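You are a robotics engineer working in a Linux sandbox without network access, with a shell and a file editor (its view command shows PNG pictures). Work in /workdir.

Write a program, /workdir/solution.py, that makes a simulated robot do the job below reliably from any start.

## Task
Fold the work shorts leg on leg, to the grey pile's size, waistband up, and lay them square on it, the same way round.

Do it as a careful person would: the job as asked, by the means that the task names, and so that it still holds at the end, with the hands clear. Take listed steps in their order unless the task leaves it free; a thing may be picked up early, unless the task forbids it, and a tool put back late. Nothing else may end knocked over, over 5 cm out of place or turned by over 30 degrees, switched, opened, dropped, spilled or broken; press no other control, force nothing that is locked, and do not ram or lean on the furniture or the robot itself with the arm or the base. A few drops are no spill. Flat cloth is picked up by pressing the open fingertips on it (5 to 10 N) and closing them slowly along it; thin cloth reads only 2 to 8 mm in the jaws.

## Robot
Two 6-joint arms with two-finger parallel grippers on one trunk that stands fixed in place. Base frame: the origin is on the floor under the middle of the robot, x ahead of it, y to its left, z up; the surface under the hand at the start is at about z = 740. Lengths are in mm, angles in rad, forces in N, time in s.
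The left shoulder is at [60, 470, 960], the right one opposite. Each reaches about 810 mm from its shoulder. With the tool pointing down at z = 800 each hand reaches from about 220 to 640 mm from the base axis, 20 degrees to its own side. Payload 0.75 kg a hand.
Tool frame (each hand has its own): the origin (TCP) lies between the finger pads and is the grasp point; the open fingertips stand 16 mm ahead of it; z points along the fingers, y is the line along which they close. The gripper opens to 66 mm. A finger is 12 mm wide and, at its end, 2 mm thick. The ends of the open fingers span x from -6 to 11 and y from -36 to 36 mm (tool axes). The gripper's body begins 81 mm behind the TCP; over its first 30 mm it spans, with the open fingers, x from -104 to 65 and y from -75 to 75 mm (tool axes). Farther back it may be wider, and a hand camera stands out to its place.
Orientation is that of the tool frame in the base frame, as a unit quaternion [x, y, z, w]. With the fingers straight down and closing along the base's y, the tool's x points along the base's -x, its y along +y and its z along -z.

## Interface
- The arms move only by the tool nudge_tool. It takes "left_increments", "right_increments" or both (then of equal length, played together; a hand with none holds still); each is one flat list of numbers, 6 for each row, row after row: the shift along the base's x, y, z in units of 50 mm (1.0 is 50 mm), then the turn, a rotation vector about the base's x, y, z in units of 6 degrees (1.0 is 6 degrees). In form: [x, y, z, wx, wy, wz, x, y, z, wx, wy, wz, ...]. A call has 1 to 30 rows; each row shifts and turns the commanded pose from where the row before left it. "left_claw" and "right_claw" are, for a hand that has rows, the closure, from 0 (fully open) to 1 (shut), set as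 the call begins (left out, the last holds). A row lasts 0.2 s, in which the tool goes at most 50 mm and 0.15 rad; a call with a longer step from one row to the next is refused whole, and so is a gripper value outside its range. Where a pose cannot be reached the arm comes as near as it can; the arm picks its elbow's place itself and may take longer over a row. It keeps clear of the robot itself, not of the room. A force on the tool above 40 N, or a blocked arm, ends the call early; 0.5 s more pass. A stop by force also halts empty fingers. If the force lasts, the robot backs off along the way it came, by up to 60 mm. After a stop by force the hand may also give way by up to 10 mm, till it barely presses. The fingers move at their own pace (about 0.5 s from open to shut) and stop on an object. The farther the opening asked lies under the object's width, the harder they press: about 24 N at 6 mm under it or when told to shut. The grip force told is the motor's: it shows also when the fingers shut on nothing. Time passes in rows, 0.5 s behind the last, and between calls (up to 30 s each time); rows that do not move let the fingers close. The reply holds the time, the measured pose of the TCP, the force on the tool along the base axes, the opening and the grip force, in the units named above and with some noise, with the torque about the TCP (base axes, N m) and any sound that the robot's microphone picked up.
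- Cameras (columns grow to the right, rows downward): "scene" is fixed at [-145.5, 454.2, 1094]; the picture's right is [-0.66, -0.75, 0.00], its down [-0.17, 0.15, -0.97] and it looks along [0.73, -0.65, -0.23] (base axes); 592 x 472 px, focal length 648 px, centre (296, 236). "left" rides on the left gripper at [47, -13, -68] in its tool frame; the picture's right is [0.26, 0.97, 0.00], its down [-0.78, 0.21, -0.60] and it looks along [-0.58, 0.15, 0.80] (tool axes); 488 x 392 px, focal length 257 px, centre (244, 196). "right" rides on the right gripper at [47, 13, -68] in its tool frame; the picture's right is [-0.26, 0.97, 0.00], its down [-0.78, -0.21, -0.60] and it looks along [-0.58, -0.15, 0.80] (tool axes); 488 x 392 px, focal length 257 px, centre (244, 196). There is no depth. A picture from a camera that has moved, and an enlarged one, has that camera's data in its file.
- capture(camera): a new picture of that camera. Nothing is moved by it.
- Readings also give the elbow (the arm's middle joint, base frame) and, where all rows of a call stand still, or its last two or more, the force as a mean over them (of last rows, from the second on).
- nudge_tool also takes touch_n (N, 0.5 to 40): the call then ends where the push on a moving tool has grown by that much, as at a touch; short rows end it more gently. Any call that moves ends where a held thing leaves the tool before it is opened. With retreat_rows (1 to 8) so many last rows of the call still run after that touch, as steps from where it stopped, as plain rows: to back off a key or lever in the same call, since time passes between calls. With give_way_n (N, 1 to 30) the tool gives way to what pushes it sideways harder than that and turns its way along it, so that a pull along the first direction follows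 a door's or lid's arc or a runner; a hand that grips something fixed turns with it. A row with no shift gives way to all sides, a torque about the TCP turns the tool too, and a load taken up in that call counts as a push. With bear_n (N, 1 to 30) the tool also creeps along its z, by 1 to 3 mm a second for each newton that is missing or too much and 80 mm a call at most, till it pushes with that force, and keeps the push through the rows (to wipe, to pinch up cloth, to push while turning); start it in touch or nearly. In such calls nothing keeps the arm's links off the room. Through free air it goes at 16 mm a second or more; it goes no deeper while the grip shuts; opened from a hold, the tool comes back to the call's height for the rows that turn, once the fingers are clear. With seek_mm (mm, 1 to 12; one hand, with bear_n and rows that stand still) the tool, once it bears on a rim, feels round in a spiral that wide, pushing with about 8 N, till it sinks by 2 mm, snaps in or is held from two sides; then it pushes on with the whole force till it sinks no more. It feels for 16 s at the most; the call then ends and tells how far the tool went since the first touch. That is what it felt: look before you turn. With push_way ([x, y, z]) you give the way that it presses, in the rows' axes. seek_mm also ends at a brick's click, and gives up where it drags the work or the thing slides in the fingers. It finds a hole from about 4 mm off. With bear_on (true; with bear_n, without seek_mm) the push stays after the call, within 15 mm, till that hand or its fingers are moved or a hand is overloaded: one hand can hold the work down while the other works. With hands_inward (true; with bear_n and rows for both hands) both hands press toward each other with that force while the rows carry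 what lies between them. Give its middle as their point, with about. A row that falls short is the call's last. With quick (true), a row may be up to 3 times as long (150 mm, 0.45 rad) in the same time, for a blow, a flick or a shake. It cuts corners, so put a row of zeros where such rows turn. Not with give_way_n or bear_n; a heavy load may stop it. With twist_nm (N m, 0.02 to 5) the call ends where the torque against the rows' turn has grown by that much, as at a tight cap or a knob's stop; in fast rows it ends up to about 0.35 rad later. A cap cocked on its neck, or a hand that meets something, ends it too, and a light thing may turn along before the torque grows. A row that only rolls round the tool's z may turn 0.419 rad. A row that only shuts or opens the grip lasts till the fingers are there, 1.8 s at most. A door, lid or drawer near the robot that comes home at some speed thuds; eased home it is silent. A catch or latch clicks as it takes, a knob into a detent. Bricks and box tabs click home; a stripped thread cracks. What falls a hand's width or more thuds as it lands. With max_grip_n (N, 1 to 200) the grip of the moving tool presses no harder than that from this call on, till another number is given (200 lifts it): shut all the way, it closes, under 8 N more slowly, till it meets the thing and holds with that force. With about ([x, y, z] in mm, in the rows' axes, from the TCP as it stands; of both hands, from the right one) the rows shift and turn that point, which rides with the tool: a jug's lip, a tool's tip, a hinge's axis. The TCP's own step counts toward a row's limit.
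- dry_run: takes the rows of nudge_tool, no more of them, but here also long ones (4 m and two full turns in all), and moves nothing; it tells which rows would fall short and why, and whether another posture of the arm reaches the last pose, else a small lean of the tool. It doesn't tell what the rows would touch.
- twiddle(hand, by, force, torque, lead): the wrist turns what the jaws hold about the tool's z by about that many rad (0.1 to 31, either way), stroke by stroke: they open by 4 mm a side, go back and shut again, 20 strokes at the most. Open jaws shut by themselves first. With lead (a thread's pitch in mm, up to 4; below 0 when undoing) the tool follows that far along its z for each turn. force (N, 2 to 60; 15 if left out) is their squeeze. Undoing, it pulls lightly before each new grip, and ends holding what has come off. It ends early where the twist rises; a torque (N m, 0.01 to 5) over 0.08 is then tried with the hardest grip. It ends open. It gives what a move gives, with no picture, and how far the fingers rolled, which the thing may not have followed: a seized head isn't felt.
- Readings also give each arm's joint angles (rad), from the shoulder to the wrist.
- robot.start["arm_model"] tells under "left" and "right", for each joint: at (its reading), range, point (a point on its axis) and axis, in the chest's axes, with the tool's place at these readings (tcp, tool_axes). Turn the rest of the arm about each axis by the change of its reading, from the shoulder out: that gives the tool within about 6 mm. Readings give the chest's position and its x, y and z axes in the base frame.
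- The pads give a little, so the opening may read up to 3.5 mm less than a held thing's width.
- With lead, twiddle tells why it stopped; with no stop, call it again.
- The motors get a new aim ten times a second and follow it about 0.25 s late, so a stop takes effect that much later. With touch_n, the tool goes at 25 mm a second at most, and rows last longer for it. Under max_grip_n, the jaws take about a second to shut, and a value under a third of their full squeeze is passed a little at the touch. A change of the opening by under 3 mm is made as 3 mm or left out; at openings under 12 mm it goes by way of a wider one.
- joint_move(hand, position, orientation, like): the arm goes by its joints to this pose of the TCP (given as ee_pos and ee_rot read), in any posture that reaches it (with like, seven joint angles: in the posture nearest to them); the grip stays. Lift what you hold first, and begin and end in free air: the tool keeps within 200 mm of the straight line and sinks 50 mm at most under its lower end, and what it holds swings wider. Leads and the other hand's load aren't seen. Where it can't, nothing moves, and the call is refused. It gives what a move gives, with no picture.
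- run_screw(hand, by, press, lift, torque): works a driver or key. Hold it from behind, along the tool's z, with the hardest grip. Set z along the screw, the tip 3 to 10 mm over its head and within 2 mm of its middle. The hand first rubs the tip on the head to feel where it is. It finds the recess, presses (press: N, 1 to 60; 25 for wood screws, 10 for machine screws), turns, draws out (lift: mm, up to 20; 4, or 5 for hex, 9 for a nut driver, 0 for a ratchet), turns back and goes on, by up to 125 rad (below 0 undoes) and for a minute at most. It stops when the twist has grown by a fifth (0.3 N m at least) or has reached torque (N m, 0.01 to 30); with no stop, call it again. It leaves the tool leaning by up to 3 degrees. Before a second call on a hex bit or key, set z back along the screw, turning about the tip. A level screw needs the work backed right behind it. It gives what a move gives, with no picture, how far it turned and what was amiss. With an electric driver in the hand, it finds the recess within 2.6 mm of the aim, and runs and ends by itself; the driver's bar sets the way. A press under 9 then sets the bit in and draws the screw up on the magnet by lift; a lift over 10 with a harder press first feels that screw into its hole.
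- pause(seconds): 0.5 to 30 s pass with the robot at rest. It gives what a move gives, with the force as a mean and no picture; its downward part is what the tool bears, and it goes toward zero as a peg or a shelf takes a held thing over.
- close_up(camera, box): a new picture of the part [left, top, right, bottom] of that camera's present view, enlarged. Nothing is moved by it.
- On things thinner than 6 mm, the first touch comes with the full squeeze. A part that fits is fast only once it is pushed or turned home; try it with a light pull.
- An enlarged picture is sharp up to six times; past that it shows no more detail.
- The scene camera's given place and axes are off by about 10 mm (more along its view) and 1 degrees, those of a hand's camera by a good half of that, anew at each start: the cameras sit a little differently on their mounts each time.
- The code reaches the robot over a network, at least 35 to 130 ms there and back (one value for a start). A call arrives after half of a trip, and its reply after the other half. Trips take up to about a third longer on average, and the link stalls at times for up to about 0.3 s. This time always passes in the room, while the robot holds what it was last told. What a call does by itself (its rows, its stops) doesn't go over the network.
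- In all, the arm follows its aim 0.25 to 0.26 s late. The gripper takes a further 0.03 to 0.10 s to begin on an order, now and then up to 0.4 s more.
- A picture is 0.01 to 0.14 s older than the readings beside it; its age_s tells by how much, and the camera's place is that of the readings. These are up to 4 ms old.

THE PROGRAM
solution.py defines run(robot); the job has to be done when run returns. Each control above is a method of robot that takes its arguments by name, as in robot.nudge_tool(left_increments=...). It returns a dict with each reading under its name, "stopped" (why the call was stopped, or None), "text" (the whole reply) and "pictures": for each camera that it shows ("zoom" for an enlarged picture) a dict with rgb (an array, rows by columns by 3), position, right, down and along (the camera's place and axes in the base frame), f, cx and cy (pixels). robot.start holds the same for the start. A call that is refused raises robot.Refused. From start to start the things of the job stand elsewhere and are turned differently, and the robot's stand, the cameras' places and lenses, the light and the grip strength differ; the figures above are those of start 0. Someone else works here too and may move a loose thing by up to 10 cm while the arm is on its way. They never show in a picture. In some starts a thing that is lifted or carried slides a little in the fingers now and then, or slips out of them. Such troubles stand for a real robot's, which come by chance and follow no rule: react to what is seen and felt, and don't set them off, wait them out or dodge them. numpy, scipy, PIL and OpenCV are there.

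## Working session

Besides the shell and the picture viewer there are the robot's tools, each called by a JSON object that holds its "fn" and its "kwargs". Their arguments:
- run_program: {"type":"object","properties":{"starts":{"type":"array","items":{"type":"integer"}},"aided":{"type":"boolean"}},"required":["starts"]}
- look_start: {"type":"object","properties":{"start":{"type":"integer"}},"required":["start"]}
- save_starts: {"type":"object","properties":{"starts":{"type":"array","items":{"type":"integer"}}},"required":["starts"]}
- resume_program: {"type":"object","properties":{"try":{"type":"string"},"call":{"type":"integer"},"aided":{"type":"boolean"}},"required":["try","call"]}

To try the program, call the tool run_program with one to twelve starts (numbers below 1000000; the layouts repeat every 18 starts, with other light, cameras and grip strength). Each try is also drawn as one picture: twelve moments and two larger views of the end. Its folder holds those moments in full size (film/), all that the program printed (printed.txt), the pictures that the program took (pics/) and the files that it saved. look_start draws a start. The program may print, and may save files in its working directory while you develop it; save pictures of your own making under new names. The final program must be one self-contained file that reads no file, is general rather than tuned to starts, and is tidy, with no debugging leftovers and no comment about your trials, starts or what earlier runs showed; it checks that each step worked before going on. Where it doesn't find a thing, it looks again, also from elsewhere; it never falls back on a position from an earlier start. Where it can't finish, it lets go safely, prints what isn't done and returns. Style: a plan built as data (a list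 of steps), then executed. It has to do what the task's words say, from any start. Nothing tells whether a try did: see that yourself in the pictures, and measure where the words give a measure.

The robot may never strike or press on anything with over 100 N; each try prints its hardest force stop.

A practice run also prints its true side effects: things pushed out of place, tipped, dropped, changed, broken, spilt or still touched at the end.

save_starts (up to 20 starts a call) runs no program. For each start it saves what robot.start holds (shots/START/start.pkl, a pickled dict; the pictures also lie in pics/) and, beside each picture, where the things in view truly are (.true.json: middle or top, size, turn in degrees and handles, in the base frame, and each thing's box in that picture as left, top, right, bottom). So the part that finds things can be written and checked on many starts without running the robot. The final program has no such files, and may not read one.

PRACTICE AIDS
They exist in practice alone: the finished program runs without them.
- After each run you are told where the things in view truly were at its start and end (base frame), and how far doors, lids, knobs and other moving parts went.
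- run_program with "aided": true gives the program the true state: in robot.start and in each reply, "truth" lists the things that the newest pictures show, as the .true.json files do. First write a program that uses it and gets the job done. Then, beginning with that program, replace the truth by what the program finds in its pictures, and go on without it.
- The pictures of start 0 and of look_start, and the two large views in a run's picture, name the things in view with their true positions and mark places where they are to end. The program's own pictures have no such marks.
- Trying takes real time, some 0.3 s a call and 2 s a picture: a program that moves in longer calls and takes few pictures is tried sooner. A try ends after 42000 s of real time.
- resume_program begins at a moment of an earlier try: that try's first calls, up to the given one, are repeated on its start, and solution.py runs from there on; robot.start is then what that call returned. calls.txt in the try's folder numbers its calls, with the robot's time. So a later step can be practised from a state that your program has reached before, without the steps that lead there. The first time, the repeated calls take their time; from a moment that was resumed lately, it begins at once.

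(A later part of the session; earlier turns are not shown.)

View /workdir/tmp/m1.png

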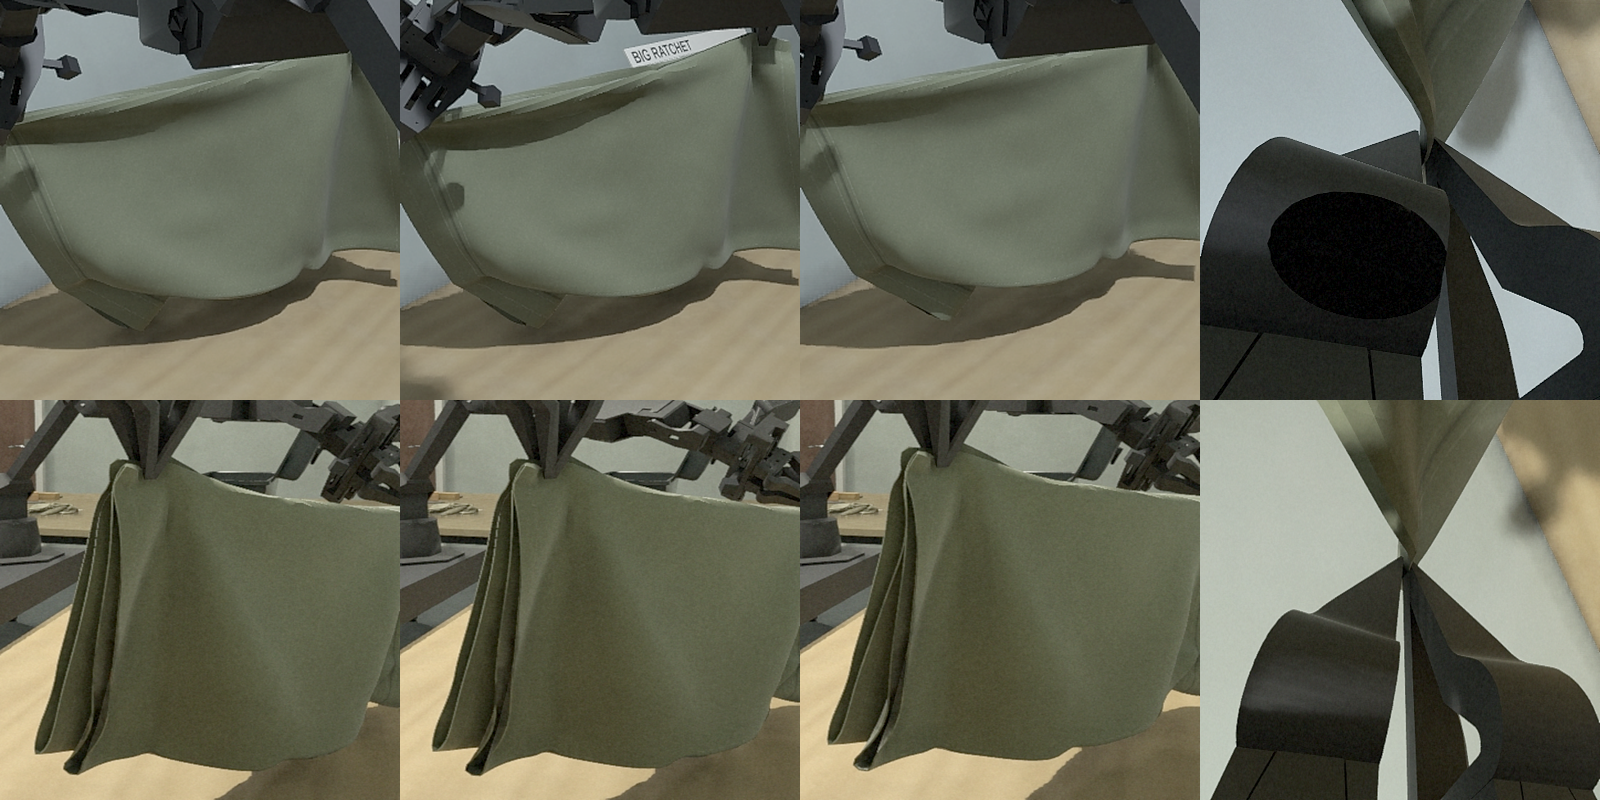

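```bash
cd /workdir && cat dev/sol.py
```

```text
"""Folds the work shorts leg on leg and stacks them, waistband up, on the grey pile.

The shorts are lifted by their middle line, so that the legs hang back to back, and laid down on
their side. They are then lifted by the second fold line and draped on the pile. That takes both
hands, and only the left one reaches the pile, so the pile is slid to the middle of the bench for
it and slid back afterwards.

Lengths are in mm and angles in degrees, joint angles in rad. A pose is (fingertip middle,
rotation) in the base frame, corrected for the arm's own errors, which are measured first.
"""
from itertools import product

import cv2
import numpy as np
from scipy.optimize import least_squares
from scipy.spatial import cKDTree
from scipy.spatial.transform import Rotation

LEFT, RIGHT = "left", "right"
HANDS = (LEFT, RIGHT)
SIDE = {LEFT: -1, RIGHT: 1}
SHOULDER = {LEFT: np.array([60.0, 470, 960]), RIGHT: np.array([60.0, -470, 960])}
REST = {LEFT: (330, 470, 1000), RIGHT: (330, -400, 1000)}
UPPER_ARM, FOREARM, WRIST_TO_TCP, ELBOW_OFFSET = 305.9, 300.0, 200.0, 0.1974
TIP = np.array([0.0, 0, 16])
PRESS_DOWN = {"push_way": [0, 0, -1]}

BENCH, CLOTH, PILE_EDGE, PILE_TOP = 740.0, 744.0, 762.0, 772.0
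LENGTH = 480.0          # hem to waistband
WAIST = 394.0           # along the waistband of the open shorts
FOLDED_LENGTH = 270.0   # waistband to the second fold
LEG_GAP = 62.0          # between the legs, where they are pinched
HALF_OPENING = 33.0

# Outlines, anticlockwise. The shorts' origin is the middle of the hem, with x toward the waistband.
RIGHT_HALF = [(189, 0), (186, -7), (176, -13), (140, -20), (60, -29), (0, -35), (0, -317), (100, -306),
              (170, -297), (188, -286), (210, -283), (240, -278), (280, -269), (320, -256), (360, -240),
              (400, -221), (435, -201), (450, -198), (480, -197)]
OPEN_OUTLINE = RIGHT_HALF + [(x, -y) for x, y in RIGHT_HALF[:0:-1]]
HALVED_OUTLINE = RIGHT_HALF + [(480, 0)]
PILE_OUTLINE = [(136, 151), (-128, 151), (-131, 100), (-135, 0), (-138, -112), (-125, -127), (-100, -139),
                (-50, -147), (0, -150), (51, -151), (52, -138), (66, -135), (67, -56), (85, -44),
                (110, -38), (137, -36)]
FOLDED_OUTLINE = [(139, 153), (-141, 149), (-140, -135), (-50, -141), (30, -148), (52, -135), (54, -76), (100, -46),
                  (143, -38), (139, 50)]

# Where the open fingers may stand in the left camera's picture; the right one is its mirror image.
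FINGER_ZONES = [[(0, 82), (165, 88), (186, 150), (76, 392), (0, 392)],
                [(330, 134), (488, 198), (488, 392), (330, 392), (294, 195)]]
# Calibration views: camera place, the spot looked at, and the bearing of the picture's lower edge.
SURVEY_VIEWS = {
    RIGHT: [((400, -60, 1150), (420, 0), 200), ((350, -250, 1050), (400, -150), 180),
            ((450, -130, 1020), (430, -130), -90), ((250, -60, 1030), (430, 0), 10),
            ((420, -120, 1150), (420, -100), 90)],
    LEFT: [((400, 250, 1150), (400, 200), 180), ((350, 150, 1050), (400, 150), -90),
           ((250, 130, 1030), (430, 60), -10), ((450, 150, 1020), (430, 130), 90),
           ((400, 100, 1120), (420, 0), 150)],
}
# Expected size of an arm's errors: six joint zeros, camera turn, camera shift, focal length in percent.
ERROR_SIZE = np.array([2.0] * 6 + [0.6] * 3 + [6.0] * 3 + [1.0])


class Unfinished(Exception):
    """A step did not work and cannot be put right."""


# ---------------------------------------------------------------- geometry

def unit(vector):
    return np.asarray(vector, float) / np.linalg.norm(vector)


def heading(angle):
    return np.array([np.cos(np.radians(angle)), np.sin(np.radians(angle)), 0.0])


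def bearing(vector):
    return np.degrees(np.arctan2(vector[1], vector[0]))


def wrapped(angle):
    return (angle + 180) % 360 - 180


def at_height(point, z):
    return np.array([point[0], point[1], z], float)


def level_distance(a, b):
    return np.hypot(a[0] - b[0], a[1] - b[1])


def turned(points, angle):
    """Plane points turned about the origin."""
    c, s, _ = heading(angle)
    return np.asarray(points, float) @ np.array([[c, s], [-s, c]])


class Frame:
    """A place and a turn on the bench."""

    def __init__(self, x, y, angle):
        self.origin, self.angle = np.array([x, y], float), angle
        self.ahead, self.left = heading(angle), heading(angle + 90)

    @classmethod
    def through(cls, local, point, angle):
        """The frame with this turn in which `point` has the coordinates `local`."""
        return cls(*(np.asarray(point)[:2] - turned(local, angle)), angle)

    def at(self, x, y, z=CLOTH):
        return at_height(self.to_base([x, y]), z)

    def to_base(self, points):
        return self.origin + turned(points, self.angle)

    def to_local(self, points):
        return turned(np.asarray(points)[..., :2] - self.origin, -self.angle)


# ---------------------------------------------------------------- arm model

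def leaned(rotation, lean, toward):
    """The rotation tipped so that the fingers point by `lean` toward a bearing."""
    return Rotation.from_rotvec(np.radians(lean) * heading(toward - 90)) * rotation


def fingers_down(yaw, lean=0):
    """Jaws level and closing across the bearing `yaw`, fingers pointing by `lean` along it."""
    return leaned(Rotation.from_euler("z", yaw, degrees=True) * Rotation.from_quat([0, 1, 0, 0]), lean, yaw)


def solve_joints(hand, tip, rotation):
    """The six joint angles for a pose, and the distance from the shoulder to the wrist."""
    tool = rotation.as_matrix()
    wrist = tip - (WRIST_TO_TCP + TIP[2]) * tool[:, 2] - SHOULDER[hand]
    stretch = np.linalg.norm(wrist)
    d = np.clip(stretch, 50, UPPER_ARM + FOREARM - 0.01)
    waist, rise = np.arctan2(wrist[1], wrist[0]), np.arcsin(wrist[2] / stretch)
    upper = rise + np.arccos((UPPER_ARM ** 2 + d * d - FOREARM ** 2) / (2 * UPPER_ARM * d))
    fore = rise - np.arccos((FOREARM ** 2 + d * d - UPPER_ARM ** 2) / (2 * FOREARM * d))
    shoulder = np.pi / 2 - upper - ELBOW_OFFSET
    m = Rotation.from_euler("ZY", [waist, -fore]).as_matrix().T @ np.c_[tool[:, 2], tool[:, 1], -tool[:, 0]]
    return np.array([waist, shoulder, np.pi / 2 - fore - shoulder, np.arctan2(m[1, 0], -m[2, 0]),
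                     np.arccos(np.clip(m[0, 0], -1, 1)), np.arctan2(m[0, 1], m[0, 2])]), stretch


def joint_axes(hand, q):
    """Direction and a point of each joint's axis."""
    waist = Rotation.from_euler("z", q[0])
    upper = np.pi / 2 - q[1] - ELBOW_OFFSET
    elbow = SHOULDER[hand] + UPPER_ARM * waist.apply([np.cos(upper), 0, np.sin(upper)])
    fore = waist * Rotation.from_euler("YX", [q[1] + q[2] - np.pi / 2, q[3]])
    across, along = waist.apply([0, 1, 0]), fore.apply([1, 0, 0])
    wrist = elbow + FOREARM * along
    directions = [(0, 0, 1), across, across, along, fore.apply([0, 1, 0]),
                  fore.apply([np.cos(q[4]), 0, -np.sin(q[4])])]
    return np.array(directions), np.array([SHOULDER[hand], SHOULDER[hand], elbow, wrist, wrist, wrist])


def joint_shift(axes, offsets):
    """The turn and shift that the tool undergoes when the joints move on by these angles."""
    turn, shift = np.eye(3), np.zeros(3)
    steps = Rotation.from_rotvec(axes[0] * np.radians(offsets)[:, None]).as_matrix()
    for step, point in zip(steps[::-1], axes[1][::-1]):
        turn, shift = step @ turn, step @ (shift - point) + point
    return turn, shift


def read_joints(hand, reply):
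    j, side = reply[hand + "_joint angles"], SIDE[hand]
    return np.array([side * j[0], j[1], j[3], side * j[4], j[5], side * j[6]])


def reachable(hand, tip, rotation, stretch_limit=582):
    q, stretch = solve_joints(hand, tip, rotation)
    return (stretch < stretch_limit and -1.7 < q[1] < 1.17 and 0.1 < q[2] < 2.95
            and abs(q[3]) < 2.9 and 0.2 < q[4] < 2.08 and abs(q[5]) < 2.95)


def stretched(hand, tip, rotation):
    """The pose, leaned away from the shoulder no more than is needed to reach it."""
    tip = np.asarray(tip, float)
    for lean in range(0, 80, 2):
        candidate = leaned(rotation, lean, bearing(tip - SHOULDER[hand]))
        q, stretch = solve_joints(hand, tip, candidate)
        if stretch < 584 and q[4] < 2.05:
            break
    return tip, candidate


def level_grip(hand, point, yaw, leans=range(0, 50, 2), skews=(0,)):
    """The rotation with level jaws that reaches a point on the bench, as near the first lean and skew as can be."""
    options = sorted(product(leans, skews), key=lambda o: abs(o[0] - leans[0]) + 0.7 * abs(o[1]))
    for lean, skew in options:
        if reachable(hand, at_height(point, BENCH), fingers_down(yaw + skew, lean), 586):
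            return fingers_down(yaw + skew, lean)
    return None


def carrying(hand, tip, yaw, least_lean, least_roll):
    """A pose for holding the fold line across the bearing `yaw`, leaned along that line as little as can be."""
    options = sorted(product(range(int(least_lean), 76, 2), np.arange(least_roll, 40, 2)), key=lambda o: o[0] + 0.3 * o[1])
    for lean, roll in options:
        rotation = leaned(fingers_down(yaw + 90 * SIDE[hand], lean), roll, yaw)
        if solve_joints(hand, tip, rotation)[1] < 584:
            break
    return tip, rotation


def camera_mount(hand):
    """The camera's place from the fingertips, and its right, down and along, in tool axes."""
    side = SIDE[hand]
    along = unit([-0.577, -0.15 * side, 0.802])
    down = unit(np.cross(along, [-0.26 * side, 0.966, 0]))
    return np.array([47, 13 * side, -68]) - TIP, np.c_[np.cross(down, along), down, along]


def camera_pose(hand, place, spot, spin):
    """The pose from which the camera at `place` looks at a spot on the bench."""
    offset, mount = camera_mount(hand)
    along = unit(at_height(spot, CLOTH) - place)
    right = unit(np.cross(heading(spin), along))
    rotation = Rotation.from_matrix(np.c_[right, np.cross(along, right), along] @ mount.T)
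    return np.asarray(place) - rotation.apply(offset), rotation


# ---------------------------------------------------------------- pictures

def finger_mask(hand):
    mask = cv2.fillPoly(np.zeros((392, 488), "u1"), [np.array(zone) for zone in FINGER_ZONES], 1) > 0
    return mask if hand == LEFT else mask[:, ::-1]


def colour_masks(hand, rgb):
    """Wood, green cloth and grey cloth, told apart by their hue relative to the wood's."""
    logs = np.log(cv2.GaussianBlur(rgb.astype("f4"), (0, 0), 1.0) + 2)
    red, blue, light = logs[..., 0] - logs[..., 1], logs[..., 2] - logs[..., 1], logs[..., 1]
    tan = (red > 0.07) & (red < 0.45) & (blue < -0.12) & (light > np.percentile(light, 55))
    if tan.sum() < 300:
        wood = 0.19, -0.42, np.percentile(light, 95)
    else:
        tan &= red > np.percentile(red[tan], 85) - 0.07
        wood = [np.median(channel[tan]) for channel in (red, blue, light)]
    red, blue, light = red - wood[0], blue - wood[1], light - wood[2]
    zones = finger_mask(hand)
    fingers = cv2.dilate((zones & ((light < -1.15) | (blue > 0.23))).astype("u1"), np.ones((5, 5), "u1")) > 0
    masks = {"wood": (red > -0.11) & (red < 0.2) & (blue < 0.2) & (light > -2.2) & ~fingers,
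             "green": ((red <= -0.11) & (red > -0.45) & (blue < 0.23) & (blue + red < 0.03)
                       & (light > -2.3) & ~fingers),
             "grey": (red < -0.08) & (red > -0.42) & (blue > 0.25) & (light > -1.6) & ~zones}
    return {name: cv2.morphologyEx(mask.astype("u1"), cv2.MORPH_OPEN, np.ones((3, 3), "u1"))
            for name, mask in masks.items()}


def border_pixels(inside, outside):
    """Pixels where one mask borders on another, with their outward normals."""
    _, labels, stats, _ = cv2.connectedComponentsWithStats(inside)
    inside = inside * (stats[:, 4] > 400)[labels].astype("u1")
    rows, columns = np.nonzero(inside > cv2.erode(inside, cv2.getStructuringElement(cv2.MORPH_CROSS, (3, 3))))
    smooth = cv2.GaussianBlur(inside.astype("f4"), (0, 0), 2.5)
    normals = -np.c_[cv2.Sobel(smooth, -1, 1, 0)[rows, columns], cv2.Sobel(smooth, -1, 0, 1)[rows, columns]]
    normals /= np.linalg.norm(normals, axis=1, keepdims=True) + 1e-9
    pixels, keep = np.c_[columns, rows].astype(float), np.ones(len(rows), bool)
    for mask, step in ((outside, 3), (outside, 6), (inside, -3), (inside, -6)):
        probes = np.rint(pixels + normals * step).astype(int) + 6
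        keep &= np.pad(mask, 6)[probes[:, 1], probes[:, 0]] > 0
    return (pixels + 0.5 + 0.45 * normals)[keep], normals[keep]


def fingertip_pixels(views):
    """The corner of each fingertip, from the dark shape that stays put in all of a hand's pictures."""
    mirror = views[0].hand == RIGHT
    light = np.max([cv2.GaussianBlur(view.rgb[..., 1].astype("f4"), (0, 0), 0.8) for view in views], 0)
    light = light[:, ::-1] if mirror else light
    dark = light < (np.median(light[200:300, 20:80]) + np.median(light[60:180, 200:290])) / 2
    labels = cv2.connectedComponents(cv2.morphologyEx(dark.astype("u1"), cv2.MORPH_OPEN, np.ones((3, 3), "u1")))[1]
    corners = []
    for (left, top, right, bottom), way in (((90, 60, 220, 230), (0.7, -0.7)), ((280, 100, 400, 260), (-0.25, -0.97))):
        window = labels[top:bottom, left:right]
        rows, columns = np.nonzero(window == np.bincount(window[window > 0], minlength=1).argmax())
        pixels = np.c_[columns + left, rows + top] + 0.5
        reach = pixels @ way
        corners.append(pixels[reach > reach.max() - 1].mean(0) + 2 * np.array(way))
    return np.array([(488 - u if mirror else u, v) for u, v in corners])


class View:
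    """A picture of a hand's camera, with the arm's readings at that moment."""

    def __init__(self, hand, picture, reply):
        self.hand, self.rgb, self.focal = hand, picture["rgb"], picture["f"]
        self.centre = np.array([picture["cx"], picture["cy"]])
        self.place = np.array(picture["position"], float)
        self.axes = np.c_[picture["right"], picture["down"], picture["along"]]
        self.tool = Rotation.from_quat(reply[hand + "_ee_rot"]).as_matrix()
        self.joints = joint_axes(hand, read_joints(hand, reply))
        self.masks = colour_masks(hand, self.rgb)

    def border(self, shape):
        return border_pixels(self.masks[shape.colour], sum(self.masks[name] for name in shape.ground))

    def on_plane(self, pixels, z, errors):
        """Where the pixels lie in a level plane, given the arm's errors."""
        turn, shift = joint_shift(self.joints, errors[:6])
        place = turn @ (self.place + self.tool @ errors[9:12]) + shift
        axes = turn @ Rotation.from_rotvec(self.tool @ np.radians(errors[6:9])).as_matrix() @ self.axes
        rays = np.c_[(pixels - self.centre) * (1 + errors[12] / 100) / self.focal, np.ones(len(pixels))] @ axes.T
        return place[:2] + rays[:, :2] * ((z - place[2]) / np.minimum(rays[:, 2:], -0.05))

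    def edge(self, border, z, errors):
        """A border as points and outward normals in a level plane."""
        pixels, normals = border
< truncated lines 315-640 >
....0
LAY_ROLL, LAY_HEIGHT = 18.0, 18.0
PICK_LEAN, FOLD_SHIFT = 38, {LEFT: 0, RIGHT: 0}
SEAM_AT, WAIST_AT = 153.0, 136.0
LAY_PATH = [(225, 20, 38), (152, 42, 44), (136, 4, 20), (80, 0, 5), (25, 0, 0)]
# By the side that the pile is pushed from: the fingertips' y in its frame, that edge's slant, and the range of their x.
PUSHED_EDGE = {1: (160, 0, -65, 55), -1: (-150, -3, -50, 12)}


class Job:
    """The steps of the job, and what has been found out so far."""

    def __init__(self, robot):
        self.arms = Arms(robot)
        self.shorts = self.pile = self.home = self.berth = self.junction = self.grips = None

    def survey(self):
        """Looks at the open shorts from many sides, which gives their place and the arms' errors."""
        arms = self.arms
        for _ in range(3):
            views = []
            arms.rest(LEFT)
            for hand in (RIGHT, LEFT):
                for place, spot, spin in SURVEY_VIEWS[hand]:
                    poses = (camera_pose(hand, place, spot, spin + change) for change in sorted(range(-90, 91, 10), key=abs))
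                    arms.swing(hand, *next(pose for pose in poses if reachable(hand, *pose, 590)))
                    views.append(arms.snap(hand))
                if hand == RIGHT:
                    arms.rest(RIGHT)
            errors, self.shorts, agreement = calibrate(views)
            if min(agreement) > 0.4:
                arms.errors = errors
                return
        raise Unfinished("the open shorts were not found")

    def find_pile(self):
        """Finds the pile beside the shorts and chooses the berth where both hands can load it."""
        self.pile = self.arms.locate(LEFT, PILE, Frame(*self.shorts.to_base([210, 490]), 0))[0]
        self.home = self.pile
        berths = []
        for angle in range(-16, 7, 2):
            for y in range(160, 60, -4):
                berth = Frame.through((-108, -87), (289, y), angle)
                if level_distance(berth.at(150, -87), SHOULDER[RIGHT]) < 726:
                    berths.append(berth)
                    break
        self.berth = min(berths, key=lambda berth: push_strain(self.pile, berth))

    def close_legs(self):
        """Slides the left leg over until its inner edge laps the right leg's."""
        arms, shorts = self.arms, self.shorts
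        rotation = fingers_down(shorts.angle, -10)
        start = shorts.at(45, 85)
        arms.lower({LEFT: (start, rotation)})
        slid = -arms.slide(LEFT, [(start - (LEG_GAP + 16) * shorts.left, rotation)], 7) @ shorts.left
        arms.rest(LEFT)
        if slid < LEG_GAP:
            raise Unfinished("the legs could not be brought together")
        self.junction = shorts.at(43, -slid / 2)

    def lift_hem(self):
        """Pinches both legs where they lap and lifts them, which draws the waistband within reach."""
        arms = self.arms
        rotation = fingers_down(self.shorts.angle, -18)
        arms.lower({RIGHT: (self.junction, rotation)})
        arms.pinch([RIGHT], HEM_FORCE)
        arms.lift([RIGHT], 100)
        self.check_hold([RIGHT], "the hem")
        high = stretched(RIGHT, (232, max(self.junction[1], 20), 975), leaned(fingers_down(0), 15, 90))
        arms.move([{RIGHT: high}], step=25)
        arms.settle({RIGHT: high}, 8)

    def check_hold(self, hands, what):
        if any(self.arms.width(hand) < 1.5 for hand in hands):
            raise Unfinished(f"{what} slipped out of the fingers")

    def find_waistband(self):
        arms = self.arms
        hem = arms.tip(RIGHT)
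        guess = Frame(hem[0] + 345, self.shorts.origin[1], 0)
        ends = [(x, y) for x in (-110, -60, -10) for y in (-220, -180, 180, 220)] + [(-30, 0), (30, 0)]
        for height in (1120, 1170, 1080):
            arms.aim(LEFT, guess.to_base(ends), height)
            for _ in range(3):
                neck = waistband_middle(*arms.edges(LEFT, OPEN_SHORTS), hem)
                if neck is None:
                    break
                excess = level_distance(neck.origin, SHOULDER[LEFT]) - 700
                if excess < 0 or arms.tip(RIGHT)[2] > 1050:
                    return neck
                arms.lift([RIGHT], min(excess + 20, 60))
        raise Unfinished("the waistband was not found")

    def pinch_waistband(self):
        """Pinches the middle of the waistband with the left hand."""
        arms = self.arms
        neck = self.find_waistband()
        point = neck.at(-22, 0)
        rotation = level_grip(LEFT, point, neck.angle, skews=range(0, -31, -5))
        if rotation is None:
            raise Unfinished("the waistband is out of reach")
        arms.lower({LEFT: (point, rotation)}, claw=0.45)
        arms.pinch([LEFT], NECK_FORCE)
        arms.lift([LEFT], 50)
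        self.check_hold(HANDS, "the waistband")

    def lay_leg_on_leg(self):
        """Lets the halves hang back to back and lays them down sideways, outer edge first."""
        arms = self.arms
        line = Frame(242, -22 + 0.3 * self.shorts.origin[1], LAY_ANGLE + 7)
        travel = heading(LAY_ANGLE + 104)
        ends = {RIGHT: line.at(0, 0, BENCH), LEFT: line.at(415, 0, BENCH)}
        drop = {RIGHT: 238, LEFT: 186}

        def station(share, behind, above):
            tips = {hand: ends[hand] - travel * (drop[hand] * share + behind) + [0, 0, drop[hand] * share + above]
                    for hand in HANDS}
            return {RIGHT: stretched(RIGHT, tips[RIGHT], fingers_down(line.angle, -15 * (1 - share))),
                    LEFT: stretched(LEFT, tips[LEFT], fingers_down(line.angle - 10))}

        def rising(share):
            yaw = line.angle * share
            hem_now = hem + (hanging[RIGHT][0] - hem) * [share ** 2, share, share]
            neck_now = neck + (hanging[LEFT][0] - neck) * [share, share, share ** 0.5]
            return {RIGHT: stretched(RIGHT, hem_now, fingers_down(yaw)),
                    LEFT: stretched(LEFT, neck_now, fingers_down(yaw - 10))}

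        hem, neck, hanging = arms.tip(RIGHT), arms.tip(LEFT), station(1, LAY_DRAG, 70)
        arms.move([rising(0.25), rising(0.6), hanging], step=22)
        arms.settle(hanging, 8)
        arms.hold(HANDS, 5)
        self.check_hold(HANDS, "the shorts")
        arms.move([station(1, LAY_DRAG - 10, 25), station(0.88, 0, 5), station(0.45, 0, 10), station(0.1, 0, 16)], step=16)
        arms.move([station(0, 0, 14)], step=12)
        arms.hold(HANDS, 2, claw=0.6)
        arms.shift({RIGHT: [heading(LAY_ANGLE + 62) * 28], LEFT: [heading(LAY_ANGLE + 90) * 28]}, step=15)
        arms.shift({RIGHT: [np.array([10, 10, 120])], LEFT: [np.array([0, 0, 120])]})
        arms.hold(HANDS, 1, claw=0)
        arms.rest(LEFT)
        self.shorts, _ = arms.locate(RIGHT, HALVED_SHORTS, Frame.through((40, -70), line.origin, LAY_ANGLE))

    def clearance(self, shorts):
        """How far the pile in its berth stays from the halved shorts' seam."""
        return shorts.to_local(self.berth.to_base(PILE.points))[:, 1].min()

    def make_room(self):
        """Slides the halved shorts sideways, by their outer edge, out of the pile's berth."""
        arms = self.arms
        place = Frame.through((204, 0), (420, 0), 36)
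        place = Frame(*place.to_base([0, self.clearance(place) - 26]), place.angle)
        contact = (255, -215)
        for _ in range(3):
            if self.clearance(self.shorts) > 8:
                return
            start, end = self.shorts.at(*contact, CLOTH + 3), place.at(*contact, CLOTH + 3)
            path = []
            for s in np.linspace(0, 1, 4):
                point, yaw = start + (end - start) * s, self.shorts.angle + (place.angle - self.shorts.angle) * s
                path.append((point, level_grip(RIGHT, point, yaw, range(10, 50, 2))))
            if any(rotation is None for _, rotation in path):
                break
            arms.lower({RIGHT: path[0]})
            arms.slide(RIGHT, path[1:], TOW_FORCE)
            self.shorts, _ = arms.locate(RIGHT, HALVED_SHORTS, place)
        raise Unfinished("there is no room for the pile beside the shorts")

    def push(self, path):
        """Pushes the pile along a path with the left hand's fingertips, which glide on the bench."""
        arms = self.arms
        side = int(np.sign(path[0][0].origin[1] - path[-1][0].origin[1]))
        edge, skew, least, most = PUSHED_EDGE[side]

        def pose(frame, shift, gap=0, z=BENCH):
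            tip = frame.at(np.clip(shift + (least + most) / 2, least, most), edge + side * gap, z)
            rotations = [fingers_down(frame.angle + skew - 90 * side, lean) for lean in range(20, -21, -2)]
            return tip, next((r for r in rotations if reachable(LEFT, tip, r, 588)), rotations[-1])

        if not arms.lower({LEFT: pose(*path[0], gap=26)}):
            arms.lift([LEFT], 100)
            return
        arms.move([{LEFT: pose(*path[0], gap=-4, z=BENCH + 11)}], step=12)
        arms.slide(LEFT, [pose(*waypoint) for waypoint in path[1:]], 2, path[-1][0].left * side * 15)

    def push_pile(self, choose_goal, find):
        """Pushes the pile toward a goal in stages, and after each looks at it and chooses the goal anew."""
        for _ in range(5):
            goal = choose_goal()
            distance = abs(goal.to_local(self.pile.origin)[1])
            if distance < 12:
                break
            path = push_path(self.pile, goal)
            path = path[:6] if distance > 200 else path
            self.push(path)
            self.pile = find(path[-1][0])

    def fetch_pile(self):
        """Slides the pile to its berth."""
        arms = self.arms
        arms.rest(RIGHT)
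        self.home = self.pile = arms.locate(LEFT, PILE, self.pile)[0]
        self.push_pile(lambda: self.berth, lambda guess: arms.locate(LEFT, PILE, guess, views=1)[0])
        if np.linalg.norm(self.pile.origin - self.berth.origin) > 45:
            raise Unfinished("the pile did not reach the middle of the bench")

    def pinch_fold_line(self):
        """Pinches both plies at both ends of the second fold line."""
        arms = self.arms
        arms.rest(LEFT)
        shorts, (points, normals) = arms.locate(RIGHT, HALVED_SHORTS, self.shorts)
        local, facing = shorts.to_local(points), turned(normals, -shorts.angle)

        def edge_at(axis, sign, low, high, nominal):
            chosen = (facing[:, axis] * sign > 0.7) & (local[:, 1 - axis] > low) & (local[:, 1 - axis] < high)
            chosen &= abs(local[:, axis] - nominal) < 45
            return np.median(local[chosen, axis]) if chosen.sum() > 8 else nominal

        fold = edge_at(0, 1, -150, -20, LENGTH) - FOLDED_LENGTH
        seam, outer = edge_at(1, 1, fold, fold + 90, 0), edge_at(1, -1, fold - 20, fold + 45, -283)
        self.shorts, self.grips = shorts, {LEFT: -SEAM_DEPTH, RIGHT: outer + EDGE_DEPTH - seam}
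        station = {}
        for hand, leans in ((RIGHT, range(PICK_LEAN, 0, -2)), (LEFT, range(18, 50, 2))):
            point = shorts.at(fold + FOLD_SHIFT[hand], seam + self.grips[hand], CLOTH + 4)
            station[hand] = point, level_grip(hand, point, shorts.angle + 90 * SIDE[hand], leans)
            if station[hand][1] is None:
                raise Unfinished("the fold line is out of reach")
        arms.lower(station)
        arms.pinch(HANDS, FOLD_FORCE)
        arms.lift(HANDS, 60)
        self.check_hold(HANDS, "the fold")

    def lay_on_pile(self):
        """Lifts the shorts by the fold line and drapes them on the pile, waistband first."""
        arms, pile = self.arms, self.pile
        drop = FOLDED_LENGTH - HALF_OPENING

        def station(frame, x, z, aside=0, roll=0, leans=(0, 24)):
            return {hand: carrying(hand, frame.at(x, SEAM_AT + self.grips[hand] - aside, z), frame.angle, lean, roll)
                    for hand, lean in zip(HANDS, leans)}

        def laying(height, behind=0, aside=0):
            return station(pile, WAIST_AT - drop + height + behind, PILE_TOP + LAY_HEIGHT + height, aside,
                           LAY_ROLL * (1 - height / drop))

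        here = Frame.through((0, SEAM_AT + self.grips[LEFT]), arms.tip(LEFT), self.shorts.angle)
        hanging = laying(drop + 12, LAY_PATH[0][1] - 12, LAY_PATH[0][2])
        arms.move([station(here, 0, z, leans=(18, 30)) for z in (900, PILE_TOP + drop + 45)], step=25)
        arms.move([hanging], step=20)
        arms.settle(hanging, 5)
        arms.hold(HANDS, 6)
        self.check_hold(HANDS, "the shorts")
        arms.move([laying(*waypoint) for waypoint in LAY_PATH], step=14)
        arms.move([laying(0)], step=10)
        arms.settle(laying(0), 5)
        arms.hold(HANDS, 2, claw=0.7)
        back = -pile.ahead * 28
        arms.shift({hand: [back + [0, 0, 8], back + [0, 0, 130]] for hand in HANDS}, step=14)
        arms.hold(HANDS, 1, claw=0)
        arms.rest(RIGHT)

    def return_pile(self):
        """Slides the loaded pile back to where it stood, but clear of the robot and of the bench's edge."""
        arms, home = self.arms, self.home
        shorts = arms.locate(LEFT, FOLDED_SHORTS, self.pile)[0]
        offset, turn = shorts.to_local(self.pile.origin), self.pile.angle - shorts.angle
        x, y = np.clip(372, home.origin[0], home.origin[0] + 24), home.origin[1] - 10

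        def find(guess):
            seen = arms.locate(LEFT, FOLDED_SHORTS, guess, views=1)[0]
            return Frame(*seen.to_base(offset), seen.angle + turn)

        def choose_goal():
            goals = [Frame(x + dx, y, home.angle + da) for dx in range(-12, 13, 4) for da in range(-12, 13, 2)]
            return min(goals, key=lambda goal: max(28, push_strain(self.pile, goal))
                       + abs(goal.angle - home.angle) + 2 * abs(goal.origin[0] - x))

        self.push_pile(choose_goal, find)
        if np.linalg.norm(self.pile.origin - home.origin) > 45:
            raise Unfinished("the pile is not back in its place")

    def withdraw(self):
        """Lets go of anything held and takes both hands clear."""
        arms = self.arms
        arms.hold(HANDS, 3, claw=0)
        for hand in HANDS:
            if arms.tip(hand)[2] < 860:
                arms.lift([hand], 110)
        for hand in HANDS:
            arms.rest(hand)


PLAN = [
    ("find the shorts", Job.survey),
    ("find the pile", Job.find_pile),
    ("bring the legs together", Job.close_legs),
    ("lift the hem", Job.lift_hem),
    ("take the waistband", Job.pinch_waistband),
    ("lay leg on leg", Job.lay_leg_on_leg),
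    ("make room for the pile", Job.make_room),
    ("fetch the pile", Job.fetch_pile),
    ("take the second fold line", Job.pinch_fold_line),
    ("lay the shorts on the pile", Job.lay_on_pile),
    ("put the pile back", Job.return_pile),
]


def run(robot):
    job = Job(robot)
    for number, (_, step) in enumerate(PLAN):
        try:
            step(job)
        except (Unfinished, robot.Refused) as trouble:
            print(f"Stopped: {trouble}. Not done:", "; ".join(name for name, _ in PLAN[number:]))
            break
    job.withdraw()
```

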